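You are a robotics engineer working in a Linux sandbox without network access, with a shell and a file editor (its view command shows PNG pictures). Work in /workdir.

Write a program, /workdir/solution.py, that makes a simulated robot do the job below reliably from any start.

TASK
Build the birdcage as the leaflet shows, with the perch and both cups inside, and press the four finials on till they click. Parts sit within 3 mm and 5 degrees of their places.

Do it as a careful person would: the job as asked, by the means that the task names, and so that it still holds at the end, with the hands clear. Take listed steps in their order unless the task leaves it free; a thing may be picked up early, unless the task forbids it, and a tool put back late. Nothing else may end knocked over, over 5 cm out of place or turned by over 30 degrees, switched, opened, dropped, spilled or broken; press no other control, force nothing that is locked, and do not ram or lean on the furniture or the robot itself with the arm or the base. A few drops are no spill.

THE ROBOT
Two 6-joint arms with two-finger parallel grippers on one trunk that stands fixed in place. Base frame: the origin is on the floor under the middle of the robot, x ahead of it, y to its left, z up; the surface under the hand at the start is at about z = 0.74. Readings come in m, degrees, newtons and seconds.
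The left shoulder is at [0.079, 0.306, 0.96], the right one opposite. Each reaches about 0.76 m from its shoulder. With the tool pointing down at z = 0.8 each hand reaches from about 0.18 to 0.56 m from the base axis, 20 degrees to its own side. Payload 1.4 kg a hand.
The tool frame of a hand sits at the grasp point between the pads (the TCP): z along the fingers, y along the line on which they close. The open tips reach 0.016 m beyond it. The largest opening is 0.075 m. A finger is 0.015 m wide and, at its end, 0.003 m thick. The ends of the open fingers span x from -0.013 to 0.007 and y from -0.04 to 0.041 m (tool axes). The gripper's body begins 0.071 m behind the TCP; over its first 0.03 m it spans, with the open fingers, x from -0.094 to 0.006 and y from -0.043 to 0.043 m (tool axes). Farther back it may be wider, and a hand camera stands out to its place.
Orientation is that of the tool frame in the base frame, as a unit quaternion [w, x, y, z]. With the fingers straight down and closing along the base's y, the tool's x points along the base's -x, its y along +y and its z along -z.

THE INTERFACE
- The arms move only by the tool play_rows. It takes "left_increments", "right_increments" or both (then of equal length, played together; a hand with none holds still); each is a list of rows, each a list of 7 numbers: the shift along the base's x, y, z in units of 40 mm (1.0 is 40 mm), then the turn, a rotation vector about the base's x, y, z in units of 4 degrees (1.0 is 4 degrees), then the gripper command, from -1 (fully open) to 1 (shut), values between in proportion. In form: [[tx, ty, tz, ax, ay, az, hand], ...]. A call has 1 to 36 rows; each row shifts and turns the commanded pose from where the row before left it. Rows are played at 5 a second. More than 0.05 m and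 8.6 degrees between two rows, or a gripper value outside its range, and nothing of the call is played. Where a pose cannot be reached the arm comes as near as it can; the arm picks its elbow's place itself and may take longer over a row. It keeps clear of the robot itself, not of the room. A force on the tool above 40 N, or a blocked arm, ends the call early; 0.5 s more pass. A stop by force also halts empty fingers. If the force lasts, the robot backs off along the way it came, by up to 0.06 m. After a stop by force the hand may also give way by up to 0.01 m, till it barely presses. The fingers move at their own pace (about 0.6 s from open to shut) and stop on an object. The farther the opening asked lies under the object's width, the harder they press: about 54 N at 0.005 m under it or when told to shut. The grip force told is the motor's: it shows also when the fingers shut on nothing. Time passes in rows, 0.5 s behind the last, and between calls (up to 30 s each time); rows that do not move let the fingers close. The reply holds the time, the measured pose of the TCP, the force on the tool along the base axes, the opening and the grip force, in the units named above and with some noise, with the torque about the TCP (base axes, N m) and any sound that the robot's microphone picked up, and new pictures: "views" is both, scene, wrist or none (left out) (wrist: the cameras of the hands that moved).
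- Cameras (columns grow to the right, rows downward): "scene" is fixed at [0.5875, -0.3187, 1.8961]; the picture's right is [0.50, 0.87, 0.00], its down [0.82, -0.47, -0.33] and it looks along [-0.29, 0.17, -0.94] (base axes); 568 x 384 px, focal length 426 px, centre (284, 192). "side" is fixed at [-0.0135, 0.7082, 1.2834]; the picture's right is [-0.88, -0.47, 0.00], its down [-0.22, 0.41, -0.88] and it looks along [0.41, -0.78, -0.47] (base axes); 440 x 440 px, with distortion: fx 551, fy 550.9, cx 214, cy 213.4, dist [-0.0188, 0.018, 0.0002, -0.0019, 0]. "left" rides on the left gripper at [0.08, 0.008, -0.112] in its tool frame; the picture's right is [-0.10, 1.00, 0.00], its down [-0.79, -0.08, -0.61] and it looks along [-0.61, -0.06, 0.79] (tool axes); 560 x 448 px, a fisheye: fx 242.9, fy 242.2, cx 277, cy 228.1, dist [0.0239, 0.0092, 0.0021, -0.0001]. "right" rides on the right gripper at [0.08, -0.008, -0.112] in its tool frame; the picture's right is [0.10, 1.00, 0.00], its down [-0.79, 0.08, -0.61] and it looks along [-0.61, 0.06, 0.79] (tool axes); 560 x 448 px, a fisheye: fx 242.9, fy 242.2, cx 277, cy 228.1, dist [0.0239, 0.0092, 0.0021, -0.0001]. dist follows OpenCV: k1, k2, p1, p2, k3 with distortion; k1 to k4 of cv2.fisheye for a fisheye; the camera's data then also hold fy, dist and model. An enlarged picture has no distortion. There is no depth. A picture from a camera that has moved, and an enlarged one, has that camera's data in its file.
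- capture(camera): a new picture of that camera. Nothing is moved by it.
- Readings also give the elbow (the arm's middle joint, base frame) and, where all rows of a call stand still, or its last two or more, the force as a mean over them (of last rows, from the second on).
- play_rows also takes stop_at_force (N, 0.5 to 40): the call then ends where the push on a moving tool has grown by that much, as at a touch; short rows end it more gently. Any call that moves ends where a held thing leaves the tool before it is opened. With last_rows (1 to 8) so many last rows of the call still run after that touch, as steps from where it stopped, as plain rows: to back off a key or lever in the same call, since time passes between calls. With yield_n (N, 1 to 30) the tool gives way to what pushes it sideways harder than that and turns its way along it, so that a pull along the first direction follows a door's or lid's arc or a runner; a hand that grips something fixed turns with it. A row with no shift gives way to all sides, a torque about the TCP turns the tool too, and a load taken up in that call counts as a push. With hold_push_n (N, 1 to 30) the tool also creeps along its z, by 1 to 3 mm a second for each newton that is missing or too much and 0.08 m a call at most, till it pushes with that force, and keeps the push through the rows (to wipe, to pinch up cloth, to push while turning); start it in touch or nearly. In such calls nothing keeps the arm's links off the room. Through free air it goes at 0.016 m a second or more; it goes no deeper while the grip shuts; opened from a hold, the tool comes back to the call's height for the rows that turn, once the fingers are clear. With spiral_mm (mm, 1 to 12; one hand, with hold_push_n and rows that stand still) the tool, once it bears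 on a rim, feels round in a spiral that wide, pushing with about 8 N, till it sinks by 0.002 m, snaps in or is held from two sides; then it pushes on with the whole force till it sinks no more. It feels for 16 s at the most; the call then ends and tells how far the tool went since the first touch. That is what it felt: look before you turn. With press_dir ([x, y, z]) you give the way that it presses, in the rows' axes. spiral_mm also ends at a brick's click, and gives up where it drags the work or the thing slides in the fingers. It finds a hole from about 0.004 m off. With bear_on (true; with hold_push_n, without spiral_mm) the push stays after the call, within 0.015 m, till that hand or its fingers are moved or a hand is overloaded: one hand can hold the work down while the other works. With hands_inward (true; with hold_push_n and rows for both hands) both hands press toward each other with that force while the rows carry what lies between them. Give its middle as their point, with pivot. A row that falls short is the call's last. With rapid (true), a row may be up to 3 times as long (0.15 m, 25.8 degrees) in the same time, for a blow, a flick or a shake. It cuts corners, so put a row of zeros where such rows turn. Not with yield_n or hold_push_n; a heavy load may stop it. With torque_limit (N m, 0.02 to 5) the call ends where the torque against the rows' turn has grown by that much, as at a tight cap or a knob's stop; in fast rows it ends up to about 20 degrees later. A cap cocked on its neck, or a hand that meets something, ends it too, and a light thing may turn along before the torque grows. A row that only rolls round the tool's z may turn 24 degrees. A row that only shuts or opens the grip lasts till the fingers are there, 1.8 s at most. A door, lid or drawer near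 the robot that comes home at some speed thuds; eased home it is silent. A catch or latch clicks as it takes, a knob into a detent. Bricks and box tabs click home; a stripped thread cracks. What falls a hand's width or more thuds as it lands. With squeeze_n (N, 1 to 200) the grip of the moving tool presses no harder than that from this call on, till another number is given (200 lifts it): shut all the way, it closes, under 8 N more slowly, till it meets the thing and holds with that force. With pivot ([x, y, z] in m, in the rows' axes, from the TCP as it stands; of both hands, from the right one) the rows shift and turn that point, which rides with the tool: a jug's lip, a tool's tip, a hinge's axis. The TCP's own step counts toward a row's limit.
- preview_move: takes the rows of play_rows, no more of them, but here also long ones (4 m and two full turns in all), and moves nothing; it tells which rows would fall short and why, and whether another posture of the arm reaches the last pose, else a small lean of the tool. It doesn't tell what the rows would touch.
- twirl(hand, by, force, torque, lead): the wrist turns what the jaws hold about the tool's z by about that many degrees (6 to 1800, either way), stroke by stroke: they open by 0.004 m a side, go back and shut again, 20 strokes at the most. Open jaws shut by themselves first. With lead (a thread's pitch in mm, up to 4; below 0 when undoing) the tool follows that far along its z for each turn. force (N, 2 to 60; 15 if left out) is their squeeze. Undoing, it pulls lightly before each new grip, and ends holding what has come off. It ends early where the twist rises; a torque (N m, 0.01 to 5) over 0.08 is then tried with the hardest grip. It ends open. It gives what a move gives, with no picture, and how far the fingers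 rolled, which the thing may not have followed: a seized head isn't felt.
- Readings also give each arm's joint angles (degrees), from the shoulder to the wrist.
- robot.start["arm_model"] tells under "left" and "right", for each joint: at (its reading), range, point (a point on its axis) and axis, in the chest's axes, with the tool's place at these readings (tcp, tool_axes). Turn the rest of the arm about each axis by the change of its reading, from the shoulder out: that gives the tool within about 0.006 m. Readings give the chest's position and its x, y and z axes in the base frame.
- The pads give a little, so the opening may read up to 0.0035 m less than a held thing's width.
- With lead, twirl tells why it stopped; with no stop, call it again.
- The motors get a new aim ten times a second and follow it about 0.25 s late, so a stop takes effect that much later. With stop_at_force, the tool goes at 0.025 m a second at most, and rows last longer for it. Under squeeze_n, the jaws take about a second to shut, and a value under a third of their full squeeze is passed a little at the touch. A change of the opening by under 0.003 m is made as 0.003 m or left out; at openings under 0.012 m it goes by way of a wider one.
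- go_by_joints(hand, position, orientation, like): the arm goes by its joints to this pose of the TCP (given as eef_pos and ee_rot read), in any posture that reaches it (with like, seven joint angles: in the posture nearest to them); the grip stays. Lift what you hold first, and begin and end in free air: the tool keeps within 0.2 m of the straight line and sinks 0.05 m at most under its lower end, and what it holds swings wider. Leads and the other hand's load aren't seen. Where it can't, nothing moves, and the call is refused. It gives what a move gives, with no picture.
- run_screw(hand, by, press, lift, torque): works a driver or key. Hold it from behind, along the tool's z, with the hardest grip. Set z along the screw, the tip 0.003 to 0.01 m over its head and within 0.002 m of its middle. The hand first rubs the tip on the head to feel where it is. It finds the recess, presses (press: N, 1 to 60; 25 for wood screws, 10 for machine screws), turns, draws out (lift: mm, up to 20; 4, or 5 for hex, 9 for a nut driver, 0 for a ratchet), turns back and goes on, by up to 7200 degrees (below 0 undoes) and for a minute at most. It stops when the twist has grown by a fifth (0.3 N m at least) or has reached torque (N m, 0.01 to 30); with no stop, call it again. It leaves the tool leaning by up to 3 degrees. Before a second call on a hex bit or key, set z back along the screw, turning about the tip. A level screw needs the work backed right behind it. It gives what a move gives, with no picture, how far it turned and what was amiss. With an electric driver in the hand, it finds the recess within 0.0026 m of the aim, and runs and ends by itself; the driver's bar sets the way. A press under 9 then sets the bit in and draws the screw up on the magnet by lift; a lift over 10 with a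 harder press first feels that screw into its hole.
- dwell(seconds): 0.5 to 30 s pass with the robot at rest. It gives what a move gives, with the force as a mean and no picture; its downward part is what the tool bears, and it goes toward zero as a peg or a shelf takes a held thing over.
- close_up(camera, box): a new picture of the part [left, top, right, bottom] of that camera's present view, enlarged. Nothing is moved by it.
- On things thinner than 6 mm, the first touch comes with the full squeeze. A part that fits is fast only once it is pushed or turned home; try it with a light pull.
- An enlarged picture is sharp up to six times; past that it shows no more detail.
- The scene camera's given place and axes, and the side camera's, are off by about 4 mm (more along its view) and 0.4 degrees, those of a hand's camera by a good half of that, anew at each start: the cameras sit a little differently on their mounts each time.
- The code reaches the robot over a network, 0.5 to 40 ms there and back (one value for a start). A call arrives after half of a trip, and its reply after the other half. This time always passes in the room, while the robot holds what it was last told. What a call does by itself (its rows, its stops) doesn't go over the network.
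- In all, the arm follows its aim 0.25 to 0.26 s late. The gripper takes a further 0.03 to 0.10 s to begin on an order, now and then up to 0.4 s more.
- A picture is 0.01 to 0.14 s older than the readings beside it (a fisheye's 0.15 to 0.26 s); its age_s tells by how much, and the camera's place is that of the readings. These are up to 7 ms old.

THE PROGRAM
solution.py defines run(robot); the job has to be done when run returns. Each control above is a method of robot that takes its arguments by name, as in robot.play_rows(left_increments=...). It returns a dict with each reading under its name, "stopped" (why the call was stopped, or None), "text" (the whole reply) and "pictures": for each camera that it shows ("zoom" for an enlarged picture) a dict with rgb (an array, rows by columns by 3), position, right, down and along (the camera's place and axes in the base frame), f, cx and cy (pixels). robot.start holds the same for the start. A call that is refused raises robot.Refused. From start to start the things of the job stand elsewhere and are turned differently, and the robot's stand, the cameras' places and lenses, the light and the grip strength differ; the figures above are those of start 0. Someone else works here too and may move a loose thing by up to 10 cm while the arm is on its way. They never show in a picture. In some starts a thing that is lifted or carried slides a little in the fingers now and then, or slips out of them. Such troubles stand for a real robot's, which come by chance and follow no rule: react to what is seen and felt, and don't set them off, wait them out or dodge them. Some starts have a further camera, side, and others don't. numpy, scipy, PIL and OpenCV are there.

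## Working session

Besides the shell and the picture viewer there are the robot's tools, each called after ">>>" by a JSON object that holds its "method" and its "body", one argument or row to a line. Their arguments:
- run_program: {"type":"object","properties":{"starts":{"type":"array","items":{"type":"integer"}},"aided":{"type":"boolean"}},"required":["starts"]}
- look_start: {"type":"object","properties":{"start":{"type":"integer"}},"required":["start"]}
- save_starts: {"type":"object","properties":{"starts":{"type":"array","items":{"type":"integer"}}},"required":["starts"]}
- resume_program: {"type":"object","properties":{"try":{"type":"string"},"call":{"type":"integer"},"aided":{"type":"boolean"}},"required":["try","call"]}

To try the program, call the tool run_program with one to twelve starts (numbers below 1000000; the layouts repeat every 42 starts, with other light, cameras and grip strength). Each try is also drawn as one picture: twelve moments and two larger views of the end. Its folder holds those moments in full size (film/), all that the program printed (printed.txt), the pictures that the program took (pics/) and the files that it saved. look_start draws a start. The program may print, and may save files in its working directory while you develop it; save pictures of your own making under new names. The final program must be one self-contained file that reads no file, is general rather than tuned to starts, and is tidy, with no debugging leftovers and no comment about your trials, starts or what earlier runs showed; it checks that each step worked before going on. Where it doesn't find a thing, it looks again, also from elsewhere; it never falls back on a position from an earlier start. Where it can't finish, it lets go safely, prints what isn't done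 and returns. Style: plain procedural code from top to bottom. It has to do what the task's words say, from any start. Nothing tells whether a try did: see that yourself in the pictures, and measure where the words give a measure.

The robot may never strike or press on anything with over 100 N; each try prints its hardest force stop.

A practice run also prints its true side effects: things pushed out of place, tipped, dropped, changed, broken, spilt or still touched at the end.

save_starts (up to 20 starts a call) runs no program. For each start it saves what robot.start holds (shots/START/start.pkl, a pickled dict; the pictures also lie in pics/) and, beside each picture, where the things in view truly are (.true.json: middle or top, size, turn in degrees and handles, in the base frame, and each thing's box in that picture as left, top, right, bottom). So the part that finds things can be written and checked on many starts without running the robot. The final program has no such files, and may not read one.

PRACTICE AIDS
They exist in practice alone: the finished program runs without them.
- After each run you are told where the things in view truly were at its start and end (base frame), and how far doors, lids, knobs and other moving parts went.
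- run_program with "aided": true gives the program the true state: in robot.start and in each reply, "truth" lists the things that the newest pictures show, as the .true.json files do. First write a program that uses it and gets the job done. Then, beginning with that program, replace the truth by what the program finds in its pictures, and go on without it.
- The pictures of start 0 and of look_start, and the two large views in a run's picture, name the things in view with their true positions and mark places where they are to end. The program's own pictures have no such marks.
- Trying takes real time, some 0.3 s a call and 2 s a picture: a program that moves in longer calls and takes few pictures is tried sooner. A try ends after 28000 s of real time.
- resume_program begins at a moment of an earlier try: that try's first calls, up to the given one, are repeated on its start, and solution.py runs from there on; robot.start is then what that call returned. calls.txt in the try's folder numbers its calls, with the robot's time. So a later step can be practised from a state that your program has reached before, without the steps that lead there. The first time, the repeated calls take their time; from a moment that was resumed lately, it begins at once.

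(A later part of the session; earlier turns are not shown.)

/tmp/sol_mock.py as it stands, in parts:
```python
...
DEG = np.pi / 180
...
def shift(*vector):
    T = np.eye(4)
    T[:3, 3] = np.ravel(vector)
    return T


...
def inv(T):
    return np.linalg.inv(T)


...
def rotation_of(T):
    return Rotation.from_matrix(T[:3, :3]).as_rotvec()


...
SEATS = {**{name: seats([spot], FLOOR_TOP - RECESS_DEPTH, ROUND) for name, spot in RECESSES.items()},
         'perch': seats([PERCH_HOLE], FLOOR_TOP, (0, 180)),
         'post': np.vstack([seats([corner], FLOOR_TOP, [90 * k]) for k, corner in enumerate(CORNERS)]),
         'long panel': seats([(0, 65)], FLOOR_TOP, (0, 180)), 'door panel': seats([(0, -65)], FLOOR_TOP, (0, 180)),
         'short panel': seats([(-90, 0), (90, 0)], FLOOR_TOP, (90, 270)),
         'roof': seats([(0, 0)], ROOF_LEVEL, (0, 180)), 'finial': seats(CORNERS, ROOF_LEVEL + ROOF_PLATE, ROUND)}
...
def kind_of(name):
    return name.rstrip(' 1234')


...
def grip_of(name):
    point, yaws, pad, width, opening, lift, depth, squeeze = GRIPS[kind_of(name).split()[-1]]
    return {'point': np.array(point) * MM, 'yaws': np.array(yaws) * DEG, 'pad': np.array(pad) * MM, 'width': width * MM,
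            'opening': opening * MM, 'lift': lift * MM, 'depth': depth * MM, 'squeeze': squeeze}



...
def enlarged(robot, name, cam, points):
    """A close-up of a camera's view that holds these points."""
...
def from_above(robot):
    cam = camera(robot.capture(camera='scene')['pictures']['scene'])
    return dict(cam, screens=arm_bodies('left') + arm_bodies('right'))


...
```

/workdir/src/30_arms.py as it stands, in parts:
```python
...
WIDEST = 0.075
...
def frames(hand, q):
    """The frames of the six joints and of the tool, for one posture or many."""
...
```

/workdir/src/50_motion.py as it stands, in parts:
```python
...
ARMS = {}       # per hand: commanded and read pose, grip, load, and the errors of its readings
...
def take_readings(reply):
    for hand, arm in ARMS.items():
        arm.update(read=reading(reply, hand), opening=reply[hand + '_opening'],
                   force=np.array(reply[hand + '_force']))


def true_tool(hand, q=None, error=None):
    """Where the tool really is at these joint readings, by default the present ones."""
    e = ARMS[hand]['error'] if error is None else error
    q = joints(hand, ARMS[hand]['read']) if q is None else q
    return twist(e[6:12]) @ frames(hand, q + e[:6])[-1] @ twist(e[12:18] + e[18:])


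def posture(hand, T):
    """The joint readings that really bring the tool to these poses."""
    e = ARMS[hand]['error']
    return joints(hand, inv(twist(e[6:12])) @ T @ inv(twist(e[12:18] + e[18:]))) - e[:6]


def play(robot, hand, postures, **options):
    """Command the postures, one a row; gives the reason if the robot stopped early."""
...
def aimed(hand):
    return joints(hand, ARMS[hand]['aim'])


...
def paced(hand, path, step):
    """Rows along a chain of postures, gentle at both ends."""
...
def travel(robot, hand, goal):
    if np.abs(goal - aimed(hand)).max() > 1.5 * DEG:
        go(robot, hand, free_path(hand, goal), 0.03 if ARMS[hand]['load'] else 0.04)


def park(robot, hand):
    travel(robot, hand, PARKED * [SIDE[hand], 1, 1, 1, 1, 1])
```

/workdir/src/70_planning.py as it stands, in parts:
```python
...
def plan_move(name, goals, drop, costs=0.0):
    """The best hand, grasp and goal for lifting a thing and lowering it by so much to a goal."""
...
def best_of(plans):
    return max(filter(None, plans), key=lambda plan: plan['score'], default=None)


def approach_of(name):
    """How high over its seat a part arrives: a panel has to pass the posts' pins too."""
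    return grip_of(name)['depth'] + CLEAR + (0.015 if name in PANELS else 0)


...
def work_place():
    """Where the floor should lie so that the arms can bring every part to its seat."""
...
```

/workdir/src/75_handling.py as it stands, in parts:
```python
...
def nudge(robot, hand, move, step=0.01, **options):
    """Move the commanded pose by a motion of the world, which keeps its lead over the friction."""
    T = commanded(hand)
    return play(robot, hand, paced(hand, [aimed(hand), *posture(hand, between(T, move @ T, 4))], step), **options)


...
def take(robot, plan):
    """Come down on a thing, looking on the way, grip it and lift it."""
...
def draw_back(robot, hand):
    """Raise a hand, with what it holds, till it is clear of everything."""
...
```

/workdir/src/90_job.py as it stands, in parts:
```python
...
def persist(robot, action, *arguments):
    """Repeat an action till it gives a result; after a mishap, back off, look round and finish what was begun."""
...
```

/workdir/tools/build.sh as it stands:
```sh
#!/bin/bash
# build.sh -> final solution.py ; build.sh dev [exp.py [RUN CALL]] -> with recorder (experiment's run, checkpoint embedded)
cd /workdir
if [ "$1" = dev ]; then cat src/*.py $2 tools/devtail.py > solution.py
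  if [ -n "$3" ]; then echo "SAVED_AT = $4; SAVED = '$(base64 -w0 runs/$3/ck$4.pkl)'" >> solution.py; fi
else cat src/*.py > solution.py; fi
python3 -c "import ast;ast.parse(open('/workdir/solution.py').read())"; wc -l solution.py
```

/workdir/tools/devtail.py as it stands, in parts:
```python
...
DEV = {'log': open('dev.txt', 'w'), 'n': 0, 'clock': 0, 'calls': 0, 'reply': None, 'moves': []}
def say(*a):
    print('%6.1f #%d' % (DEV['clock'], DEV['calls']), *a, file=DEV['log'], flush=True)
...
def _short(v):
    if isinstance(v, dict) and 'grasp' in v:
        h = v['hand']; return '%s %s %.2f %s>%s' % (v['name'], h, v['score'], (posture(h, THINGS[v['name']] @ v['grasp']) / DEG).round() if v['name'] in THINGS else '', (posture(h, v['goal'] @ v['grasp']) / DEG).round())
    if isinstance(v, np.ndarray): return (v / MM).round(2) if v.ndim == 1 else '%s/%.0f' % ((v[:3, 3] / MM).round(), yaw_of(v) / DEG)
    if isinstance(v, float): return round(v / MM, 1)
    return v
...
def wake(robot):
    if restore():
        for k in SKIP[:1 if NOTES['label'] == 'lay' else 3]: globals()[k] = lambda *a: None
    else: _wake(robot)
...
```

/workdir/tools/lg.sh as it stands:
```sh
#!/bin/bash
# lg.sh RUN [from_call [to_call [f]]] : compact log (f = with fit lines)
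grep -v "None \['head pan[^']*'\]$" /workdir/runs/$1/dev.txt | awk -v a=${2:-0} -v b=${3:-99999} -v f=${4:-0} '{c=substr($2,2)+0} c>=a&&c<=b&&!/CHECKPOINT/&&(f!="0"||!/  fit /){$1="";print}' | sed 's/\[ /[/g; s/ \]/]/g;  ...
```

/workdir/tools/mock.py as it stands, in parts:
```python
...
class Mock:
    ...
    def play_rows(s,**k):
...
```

View /workdir/runs/019_start36/film.png

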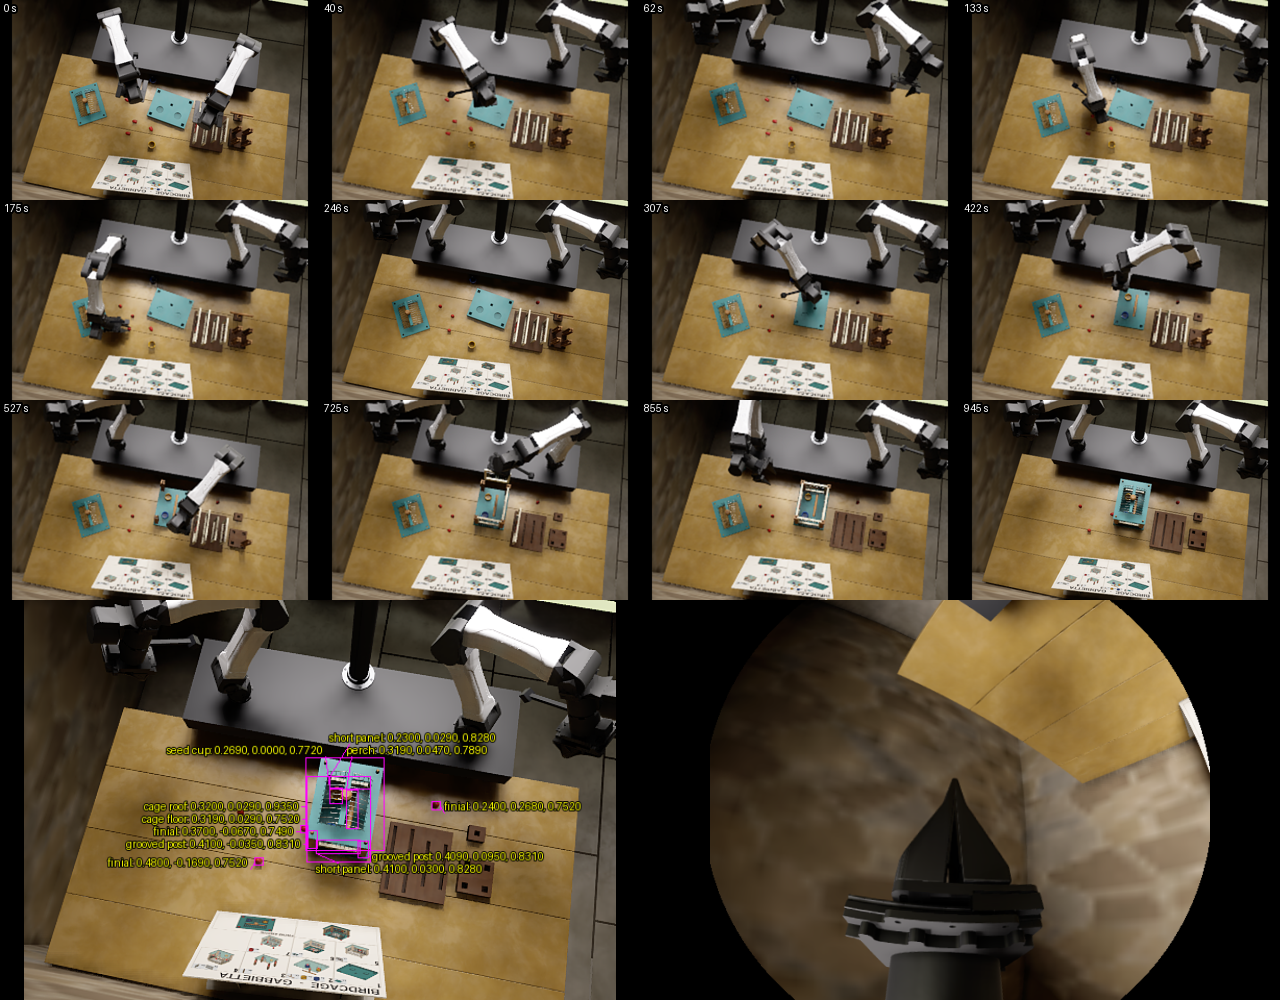

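```bash
cd /workdir && for r in runs/01[1-9]*; do n=$(grep -c " TAKE " $r/dev.txt 2>/dev/null); s=$(grep -c "left the tool" $r/dev.txt 2>/dev/null); echo -n "$(basename $r):$n/$s "; done; echo; grep -B1 "slipped out" runs/*/dev.txt | grep -v "^--" | sed 's/runs.//; s/dev.txt//; s/the commanded pose is now the measured one//g' | cut -c1-170; W=150 tools/lg.sh 019_start36 296 332 f | cut -c1-150 | tail -14
```

```text
011_start11:0/0 011_start27:0/0 012_start17:0/0 012_start3:0/0 012_start31:0/0 013_start0:2/0 013_start20:1/0 013_start7:0/0 014_start0:20/0 014_start20:7/1 014_start7:29/0 015_start7:3/0 016_start7:11/0 017_start11:26/2 017_start20:23/0 017_start3:17/0 017_start4:24/0 018_start20:14/0 018_start3:13/0 018_start5:0/0 018_start6:12/0 018_start8:14/0 018_start9:15/0 019_start2:21/0 019_start20:23/1 019_start3:25/0 019_start36:20/1 
014_start20/- 292.4 #180 !! play_rows stopped in row 7 (right hand): the held thing left the tool;  ['stopped in row 7 (right hand): the held thing left the tool; ']
014_start20/: 292.4 #180 TROUBLE the seed cup slipped out of the fingers
017_start11/- 248.0 #160 !! play_rows stopped in row 4 (right hand): the held thing left the tool;  ['stopped in row 4 (right hand): the held thing left the tool; ']
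017_start11/: 248.0 #160 TROUBLE the floor slipped out of the fingers
017_start11/-1410.7 #1126 !! play_rows stopped in row 7 (right hand): the held thing left the tool;  ['stopped in row 7 (right hand): the held thing left the tool; ']
017_start11/:1410.7 #1126 TROUBLE the roof slipped out of the fingers
019_start20/- 249.9 #163 !! play_rows stopped in row 10 (left hand): the held thing left the tool;  ['stopped in row 10 (left hand): the held thing left the tool; ']
019_start20/: 249.9 #163 TROUBLE the floor slipped out of the fingers
019_start36/- 939.5 #659 !! play_rows stopped in row 7 (right hand): the held thing left the tool;  ['heard: thud', 'stopped in row 7 (right hand): the held thing left th
019_start36/: 939.5 #659 TROUBLE the finial 1 slipped out of the fingers
#318 fit 251 locate<see_cage ['floor'] x2 share .60 n 942 [-1.7 -1.8 -.2] [.2 .1 -.8]
#318 fit 252 locate<see_cage ['floor'] x2 share .60 n 943 [-1.7 -1.8 -.2] [.1 .1 -.8]
#318 fit 253 seen<see_load ['post'] x2 share .64 n 191 [.3 .2 -.5] [.5 -.3 .3]
#318 miss [1.46 4.5 0] [1.4 3 -2.4] [.4 -.1 .6] F [2.8 -1.3 8.1]
#321 IN [.6 .4 -7.2] [.3 -.2 .2] F [-.5 -.6 .5]
#325 LETGO post 3 [.4 .6 -2.2] [.3 -.2 .2] [3.2 -1.1 8.6]
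#329 fit 254 locate<see_cage ['floor'] x1 share .61 n 1227 [.9 1 .9] [-.1 .1 .2]
#329 fit 255 check_seat<g ['post'] x1 share .46 n 151 [.5 -.8 -.6] [-.1 -.2 -0]
#329 fit 256 <genexpr><check_seat ['post'] x1 share .64 n 150 [.7 -1 -2.9] [1.1 -.5 1.3]
#329 fit 257 <genexpr><check_seat ['post'] x1 share .65 n 150 [.7 -1 -2.9] [1.1 -.5 1.3]
#329 fit 258 <genexpr><check_seat ['post'] x1 share .64 n 150 [.7 -1.1 -2.8] [1 -.5 1.3]
#329 TROUBLE the post 3 does not sit right
#330 TAKE post 3 left 3.95 [-31 32 88 50 10 -31]>[-31 31 89 50 9 -30] to [411 102 764]/-180
#332 fit 259 locate<see ['post'] x1 share .70 n 1660 [.7 -3 .5] [-0 .2 .1]
```

```bash
cd /workdir && cat > tools/pk.py <<'E'
"""pecks per entry, per part"""
import sys,re
for r in sys.argv[1:]:
    out=[];n=0
    for l in open(f'{r}/dev.txt'):
        w=l.split()
        if len(w)<3: continue
        if w[2]=='TAKE': out.append(' '+w[3][:4]+':'); n=0
        elif w[2]=='miss': n+=1
        elif w[2]=='IN': out[-1]+=str(n)+','; n=0
        elif w[2]=='LETGO' and n: out[-1]+='h%d'%n; n=0
        elif w[2]=='TROUBLE' and out: out[-1]+='(%d)T'%n; n=0
    print(r[5:],''.join(o for o in out if o[-1]!=':'))
E
python3 tools/pk.py runs/019*; W=175 tools/lg.sh 019_start2 516 575 | cut -c1-175
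```

```text
019_start2  seed:1, wate:1, perc:1, post:1, post:2, post:1, post:1, long:2,2,h1 shor:2,2,h1 shor:2,2,h1 door:2,2,h1 roof:2,2,2,2,h1 fini:1, fini:1, fini:1, fini:1,
019_start20  floo:(0)T seed:1, wate:1, perc:2, post:1, post:1, post:2, post:1, long:2,2,h1 shor:2,2,h1 shor:7,2,h1 door:2,2,h1 roof:2,2,3,2,h1 fini:1, fini:1, fini:1, fini:1,
019_start3  seed:1, wate:1, perc:1, post:1, post:2, post:4, post:1, long:2,2,h1 shor:2,2,h1 shor:5,2,h1 door:2,2,h1 roof:2,2,3,2,h1 fini:1, fini:1, fini:1, fini:1,
019_start36  seed:1, wate:2, perc:1, post:1, post:1, post:3,(0)T post:1, post:1, long:2,2,h1 shor:2,2,h1 shor:2,2,h1 door:2,2,h1 roof:2,2,2,2,h1 fini:(0)T(0)T(0)T(0)T(0)T(0)T(0)T(0)T
#521 held .0068 [5 -1.9 -1.4]
#523 WATCH True [62 -33 149 7 -1 6] eye [245 -102 199]
#525 SLID door panel [.1 -6.6 -.2] [-3.3 -.1 0]
#530 SLID door panel [.3 3 .9] [.1 -0 -.1]
#530 miss [-.02 1.79 0] ['post 1'] [-.1 1.8 26.6] [-.3 .1 0] F [-2.7 1.1 -2.6]
#547 miss [.57 .8 -0] ['post 1'] [0 -.1 -7.6] [.2 .3 -.1] F [2.1 -.9 1.1]
#547 IN [0 -.1 -7.6] [.2 .3 -.1] F [2.1 -.9 1.1]
#551 miss [-.5 -.21 0] ['post 3'] [-.5 -.2 2.8] [.4 .1 0] F [2.1 -.9 1.1]
#559 miss [.51 .38 -0] ['post 3'] [.5 .4 -6.6] [.1 -.1 -.1] F [0 -.6 .2]
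#559 IN [.5 .4 -6.6] [.1 -.1 -.1] F [0 -.6 .2]
#567 SLID door panel [-1.3 -0 -16.9] [.1 -.7 -0]
#567 miss [-.82 .96 -0] [-.8 1 -16] [.3 -.7 .1] F [-.3 -.2 12.7]
#567 LETGO door panel [-.8 1 -16] [.3 -.7 .1] [-.3 -.2 12.7]
#571 SITS door panel
#571 TAKE roof right 3.83 [-27 26 115 40 31 -78]>[55 26 78 50 11 -13] to [303 99 894]/90
```

```bash
cd /workdir && cat >> tools/devtail.py <<'E'
DROPS = globals().get('DROPS', {})      # name -> row of the next carry at which the fingers are opened (practice for the recovery)
_go = go
def go(robot, hand, path, step=0.035):
    arm = ARMS[hand]
    if arm['load'] and arm['load'][0] in DROPS and step == 0.03:
        name = arm['load'][0]; rows = paced(hand, [aimed(hand), *path], step); k = min(DROPS.pop(name), len(rows) - 1)
        rows = np.vstack([rows, [rows[-1]] * 4])[:k + 3]; out = []
        for i, T in enumerate(frames(hand, rows)[-1]):
            out.append([*(T[:3, 3] - arm['aim'][:3, 3]) / 0.04, *rotation_of(T @ inv(arm['aim'])) / (4 * DEG), 1.0 if i < k else 1 - 2 * (grip_of(name)['width'] + .008) / WIDEST]); arm['aim'] = T
        say('DROP', name, k, _short(true_tool(hand, rows[k]) @ arm['load'][1]))
        take_readings(robot.play_rows(**{hand + '_increments': np.array(out).tolist()}))
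        nudge(robot, hand, shift(0.02 * Z)); play(robot, hand, [aimed(hand)] * 3)
    _go(robot, hand, path, step)
E
cat > exp/drops.py <<'E'
DROPS = {}
def run(robot):
    wake(robot); persist(robot, learn_arms); floor = work_place()
    rng = np.random.default_rng(int(robot.start['left_eef_pos'][0] * 1e4))
    for name in ['post 1', 'door panel', 'post 4', 'long panel', 'perch', 'post 2', 'short panel 2']:
        try:
            plan = best_of(plan_move(name, floor @ s, approach_of(name)) for s in SEATS[kind_of(name)])
            take(robot, plan); DROPS[name] = int(rng.integers(2, 9)); hand = plan['hand']
            travel(robot, hand, posture(hand, shift((approach_of(name) + 0.01) * Z) @ plan['goal'] @ inv(ARMS[hand]['load'][1])))
        except Trouble:
            pass
        try:
            for hand in ARMS: draw_back(robot, hand); park(robot, hand)
        except Trouble: pass
        cam = from_above(robot); cv2.imwrite(f'drop_{DEV["calls"]:04d}.png', enlarged(robot, 'scene', cam, np.array([[.2, -.1, .74], [.6, .45, .74], [.2, .45, .74], [.6, -.1, .74]]))['rgb'][..., ::-1])
E
tools/build.sh dev exp/drops.py
```

```text
2120 solution.py
```

>>> {"method": "run_program", "body": {
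  "starts": [0,7,12,26]
}}

```text
start 0: the program ran to its end; ended at 207 s after 109 calls; force stops 1, the hardest at 53 N; side effects: none; picture: runs/020_start0/film.png
truly, at the start (base frame, m): cage floor middle [0.375, -0.081, 0.752], turned -94.0 degrees; grooved post middle [0.387, 0.321, 0.829], turned -90.0 degrees; grooved post middle [0.443, 0.321, 0.829], turned -90.0 degrees; grooved post middle [0.387, 0.269, 0.829], turned -90.0 degrees; grooved post middle [0.443, 0.269, 0.829], turned -90.0 degrees; perch middle [0.3, 0.285, 0.787], turned -90.0 degrees; seed cup middle [0.319, -0.301, 0.756], turned 80.0 degrees; water cup middle [0.399, -0.358, 0.756], turned 116.0 degrees; short panel middle [0.405, 0.209, 0.81], turned 0.0 degrees; short panel middle [0.405, 0.163, 0.81], turned 0.0 degrees; long plain panel middle [0.405, 0.117, 0.81], turned 0.0 degrees; door panel middle [0.405, 0.071, 0.81], turned 0.0 degrees; cage roof middle [0.396, -0.565, 0.78], turned -132.0 degrees; finial middle [0.478, -0.261, 0.749], turned 177.0 degrees; finial middle [0.25, -0.095, 0.749], turned 70.0 degrees; finial middle [0.417, -0.287, 0.749], turned -1.0 degrees
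truly, at the end (base frame, m): cage floor middle [0.375, -0.081, 0.752], turned -94.0 degrees; grooved post middle [0.387, 0.321, 0.829], turned -89.0 degrees; grooved post middle [0.416, 0.347, 0.832], turned -94.0 degrees; grooved post middle [0.336, 0.237, 0.75], turned -91.0 degrees; grooved post middle [0.443, 0.269, 0.829], turned -92.0 degrees; perch middle [0.327, 0.277, 0.768], turned -51.0 degrees; seed cup middle [0.319, -0.301, 0.756], turned 80.0 degrees; water cup middle [0.399, -0.358, 0.756], turned 116.0 degrees; short panel middle [0.405, 0.201, 0.81], turned 0.0 degrees; short panel middle [0.405, 0.163, 0.81], turned 0.0 degrees; long plain panel middle [0.399, 0.013, 0.775], turned 0.0 degrees; door panel middle [0.414, -0.022, 0.768], turned -5.0 degrees; cage roof middle [0.396, -0.565, 0.78], turned -132.0 degrees; finial middle [0.478, -0.261, 0.749], turned 177.0 degrees; finial middle [0.25, -0.095, 0.749], turned 70.0 degrees; finial middle [0.417, -0.287, 0.749], turned -1.0 degrees
clock 207.3 calls 109 cpu 52

start 7: the program ran to its end; ended at 222 s after 120 calls; force stops 0; side effects: none; picture: runs/020_start7/film.png
truly, at the start (base frame, m): cage floor middle [0.396, -0.065, 0.752], turned -94.0 degrees; grooved post middle [0.387, 0.371, 0.829], turned -90.0 degrees; grooved post middle [0.443, 0.371, 0.829], turned -90.0 degrees; grooved post middle [0.387, 0.319, 0.829], turned -90.0 degrees; grooved post middle [0.443, 0.319, 0.829], turned -90.0 degrees; perch middle [0.3, 0.335, 0.787], turned -90.0 degrees; seed cup middle [0.258, 0.037, 0.756], turned 40.0 degrees; water cup middle [0.421, -0.288, 0.756], turned -167.0 degrees; short panel middle [0.405, 0.259, 0.81], turned 0.0 degrees;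 short panel middle [0.405, 0.213, 0.81], turned 0.0 degrees; long plain panel middle [0.405, 0.167, 0.81], turned 0.0 degrees; door panel middle [0.405, 0.121, 0.81], turned 0.0 degrees; cage roof middle [0.54, -0.484, 0.78], turned -66.0 degrees; finial middle [0.225, -0.289, 0.749], turned -140.0 degrees; finial middle [0.434, -0.223, 0.749], turned -85.0 degrees; finial middle [0.536, -0.055, 0.749], turned -148.0 degrees
truly, at the end (base frame, m): cage floor middle [0.396, -0.065, 0.752], turned -94.0 degrees; grooved post middle [0.417, 0.371, 0.772], turned -127.0 degrees; grooved post middle [0.548, 0.497, 0.75], turned -79.0 degrees; grooved post middle [0.337, 0.391, 0.75], turned 11.0 degrees; grooved post middle [0.444, 0.327, 0.83], turned -90.0 degrees; perch middle [0.331, 0.329, 0.758], turned -163.0 degrees; seed cup middle [0.258, 0.037, 0.756], turned 40.0 degrees; water cup middle [0.421, -0.288, 0.756], turned -167.0 degrees; short panel middle [0.388, 0.269, 0.802], turned -3.0 degrees; short panel middle [0.405, 0.205, 0.81], turned 0.0 degrees; long plain panel middle [0.314, 0.032, 0.775], turned -9.0 degrees; door panel middle [0.366, 0.025, 0.768], turned -3.0 degrees; cage roof middle [0.54, -0.484, 0.78], turned -66.0 degrees; finial middle [0.225, -0.289, 0.749], turned -140.0 degrees; finial middle [0.434, -0.223, 0.749], turned -85.0 degrees; finial middle [0.536, -0.055, 0.749], turned -148.0 degrees
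clock 221.8 calls 120 cpu 52

start 12: the program ran to its end; ended at 209 s after 116 calls; force stops 0; side effects: aviary perch on the floor; picture: runs/020_start12/film.png
truly, at the start (base frame, m): cage floor middle [0.536, -0.002, 0.752], turned -96.0 degrees; grooved post middle [0.487, 0.421, 0.829], turned -90.0 degrees; grooved post middle [0.543, 0.421, 0.829], turned -90.0 degrees; grooved post middle [0.487, 0.369, 0.829], turned -90.0 degrees; grooved post middle [0.543, 0.369, 0.829], turned -90.0 degrees; perch middle [0.4, 0.385, 0.787], turned -90.0 degrees; seed cup middle [0.317, 0.102, 0.756], turned -23.0 degrees; water cup middle [0.501, -0.155, 0.756], turned 21.0 degrees; short panel middle [0.505, 0.309, 0.81], turned 0.0 degrees; short panel middle [0.505, 0.263, 0.81], turned 0.0 degrees; long plain panel middle [0.505, 0.217, 0.81], turned 0.0 degrees; door panel middle [0.505, 0.171, 0.81], turned 0.0 degrees; cage roof middle [0.449, -0.374, 0.78], turned 163.0 degrees; finial middle [0.305, 0.017, 0.749], turned -68.0 degrees; finial middle [0.632, -0.207, 0.749], turned -57.0 degrees; finial middle [0.31, -0.142, 0.749], turned -6.0 degrees
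truly, at the end (base frame, m): cage floor middle [0.536, -0.002, 0.752], turned -96.0 degrees; grooved post middle [0.254, 0.365, 0.75], turned -95.0 degrees; grooved post middle [0.439, 0.48, 0.75], turned -92.0 degrees; grooved post middle [0.512, 0.372, 0.835], turned -89.0 degrees; grooved post middle [0.548, 0.369, 0.829], turned -90.0 degrees; perch middle [0.352, 0.256, 0.007], turned 140.0 degrees; seed cup middle [0.317, 0.102, 0.756], turned -23.0 degrees; water cup middle [0.501, -0.155, 0.756], turned 21.0 degrees; short panel middle [0.763, 0.274, 0.801], turned 178.0 degrees; short panel middle [0.505, 0.263, 0.81], turned 0.0 degrees; long plain panel middle [0.39, 0.099, 0.776], turned -5.0 degrees; door panel middle [0.453, 0.087, 0.764], turned 5.0 degrees; cage roof middle [0.449, -0.374, 0.78], turned 163.0 degrees; finial middle [0.305, 0.017, 0.749], turned -68.0 degrees; finial middle [0.632, -0.207, 0.749], turned -57.0 degrees; finial middle [0.31, -0.142, 0.749], turned -6.0 degrees
clock 209.2 calls 116 cpu 47

start 26: the program ran to its end; ended at 198 s after 113 calls; force stops 0; side effects: none; picture: runs/020_start26/film.png
truly, at the start (base frame, m): cage floor middle [0.421, 0.035, 0.752], turned 177.0 degrees; grooved post middle [0.387, 0.421, 0.829], turned -90.0 degrees; grooved post middle [0.443, 0.421, 0.829], turned -90.0 degrees; grooved post middle [0.387, 0.369, 0.829], turned -90.0 degrees; grooved post middle [0.443, 0.369, 0.829], turned -90.0 degrees; perch middle [0.3, 0.385, 0.787], turned -90.0 degrees; seed cup middle [0.282, -0.195, 0.756], turned 55.0 degrees; water cup middle [0.535, -0.123, 0.756], turned -38.0 degrees; short panel middle [0.405, 0.309, 0.81], turned 0.0 degrees; short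 panel middle [0.405, 0.263, 0.81], turned 0.0 degrees; long plain panel middle [0.405, 0.217, 0.81], turned 0.0 degrees; door panel middle [0.405, 0.171, 0.81], turned 0.0 degrees; cage roof middle [0.527, -0.468, 0.78], turned -5.0 degrees; finial middle [0.288, -0.129, 0.749], turned -89.0 degrees; finial middle [0.524, -0.276, 0.749], turned -168.0 degrees; finial middle [0.438, -0.185, 0.749], turned -122.0 degrees
truly, at the end (base frame, m): cage floor middle [0.421, 0.035, 0.752], turned 177.0 degrees; grooved post middle [0.362, 0.421, 0.835], turned -90.0 degrees; grooved post middle [0.368, 0.524, 0.75], turned 52.0 degrees; grooved post middle [0.418, 0.37, 0.807], turned -21.0 degrees; grooved post middle [0.452, 0.36, 0.831], turned -91.0 degrees; perch middle [0.225, 0.381, 0.747], turned -78.0 degrees; seed cup middle [0.282, -0.195, 0.756], turned 55.0 degrees; water cup middle [0.535, -0.123, 0.756], turned -38.0 degrees; short panel middle [0.405, 0.301, 0.81], turned 0.0 degrees; short panel middle [0.405, 0.263, 0.81], turned 0.0 degrees; long plain panel middle [0.257, -0.03, 0.768], turned 5.0 degrees; door panel middle [0.368, -0.057, 0.766], turned 14.0 degrees; cage roof middle [0.527, -0.468, 0.78], turned -5.0 degrees; finial middle [0.219, -0.148, 0.749], turned -145.0 degrees; finial middle [0.524, -0.276, 0.749], turned -168.0 degrees; finial middle [0.438, -0.185, 0.749], turned -122.0 degrees
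clock 198.0 calls 113 cpu 52
```

```bash
cd /workdir; grep -h DROP runs/020*/dev.txt | cut -d' ' -f3- | tr '\n' ';' | tr -s ' ' | cut -c1-1500; python3 - <<'E'
import cv2,glob,numpy as np
rows=[]
for s in (0,7,12,26):
    f=sorted(glob.glob(f'/workdir/runs/020_start{s}/drop_*.png'))
    rows.append(np.hstack([cv2.resize(cv2.imread(f[k]),(426,288),interpolation=cv2.INTER_AREA) for k in (1,3,len(f)-1)]))
cv2.imwrite('/tmp/v.png',np.vstack(rows))
E
```

```text
98.2 #35 DROP post 1 5 [387. 240. 919.]/-92;#48 DROP door panel 2 [399. 25. 832.]/-0;#61 DROP post 4 5 [453. 313. 929.]/-90;#75 DROP long panel 3 [388. 56. 844.]/0;#87 DROP perch 3 [310. 276. 884.]/87;97.8 #36 DROP post 1 4 [475. 361. 907.]/-92;#48 DROP door panel 2 [480. 120. 811.]/0;#61 DROP post 4 4 [561. 493. 900.]/-88;#73 DROP long panel 6 [405. 128. 882.]/0;#85 DROP perch 3 [404. 350. 848.]/81;#98 DROP post 2 8 [335. 390. 949.]/-89;#111 DROP short panel 2 4 [499. 289. 891.]/-4;91.1 #35 DROP post 1 6 [389. 335. 913.]/-107;#47 DROP door panel 7 [371. 7. 895.]/1;#62 DROP post 4 6 [450. 470. 911.]/-90;#76 DROP long panel 8 [326. 88. 937.]/0;#88 DROP perch 2 [307. 388. 854.]/90;#100 DROP post 2 2 [392. 425. 856.]/-91;#38 DROP post 1 6 [376. 267. 914.]/-110;#50 DROP door panel 5 [381. 32. 889.]/0;#62 DROP post 4 6 [457. 375. 939.]/-90;#77 DROP long panel 6 [353. 66. 903.]/0;#89 DROP perch 8 [347. 261. 913.]/63;#102 DROP post 2 8 [373. 269. 921.]/-122;#115 DROP short panel 2 7 [387. 188. 911.]/-22;
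```

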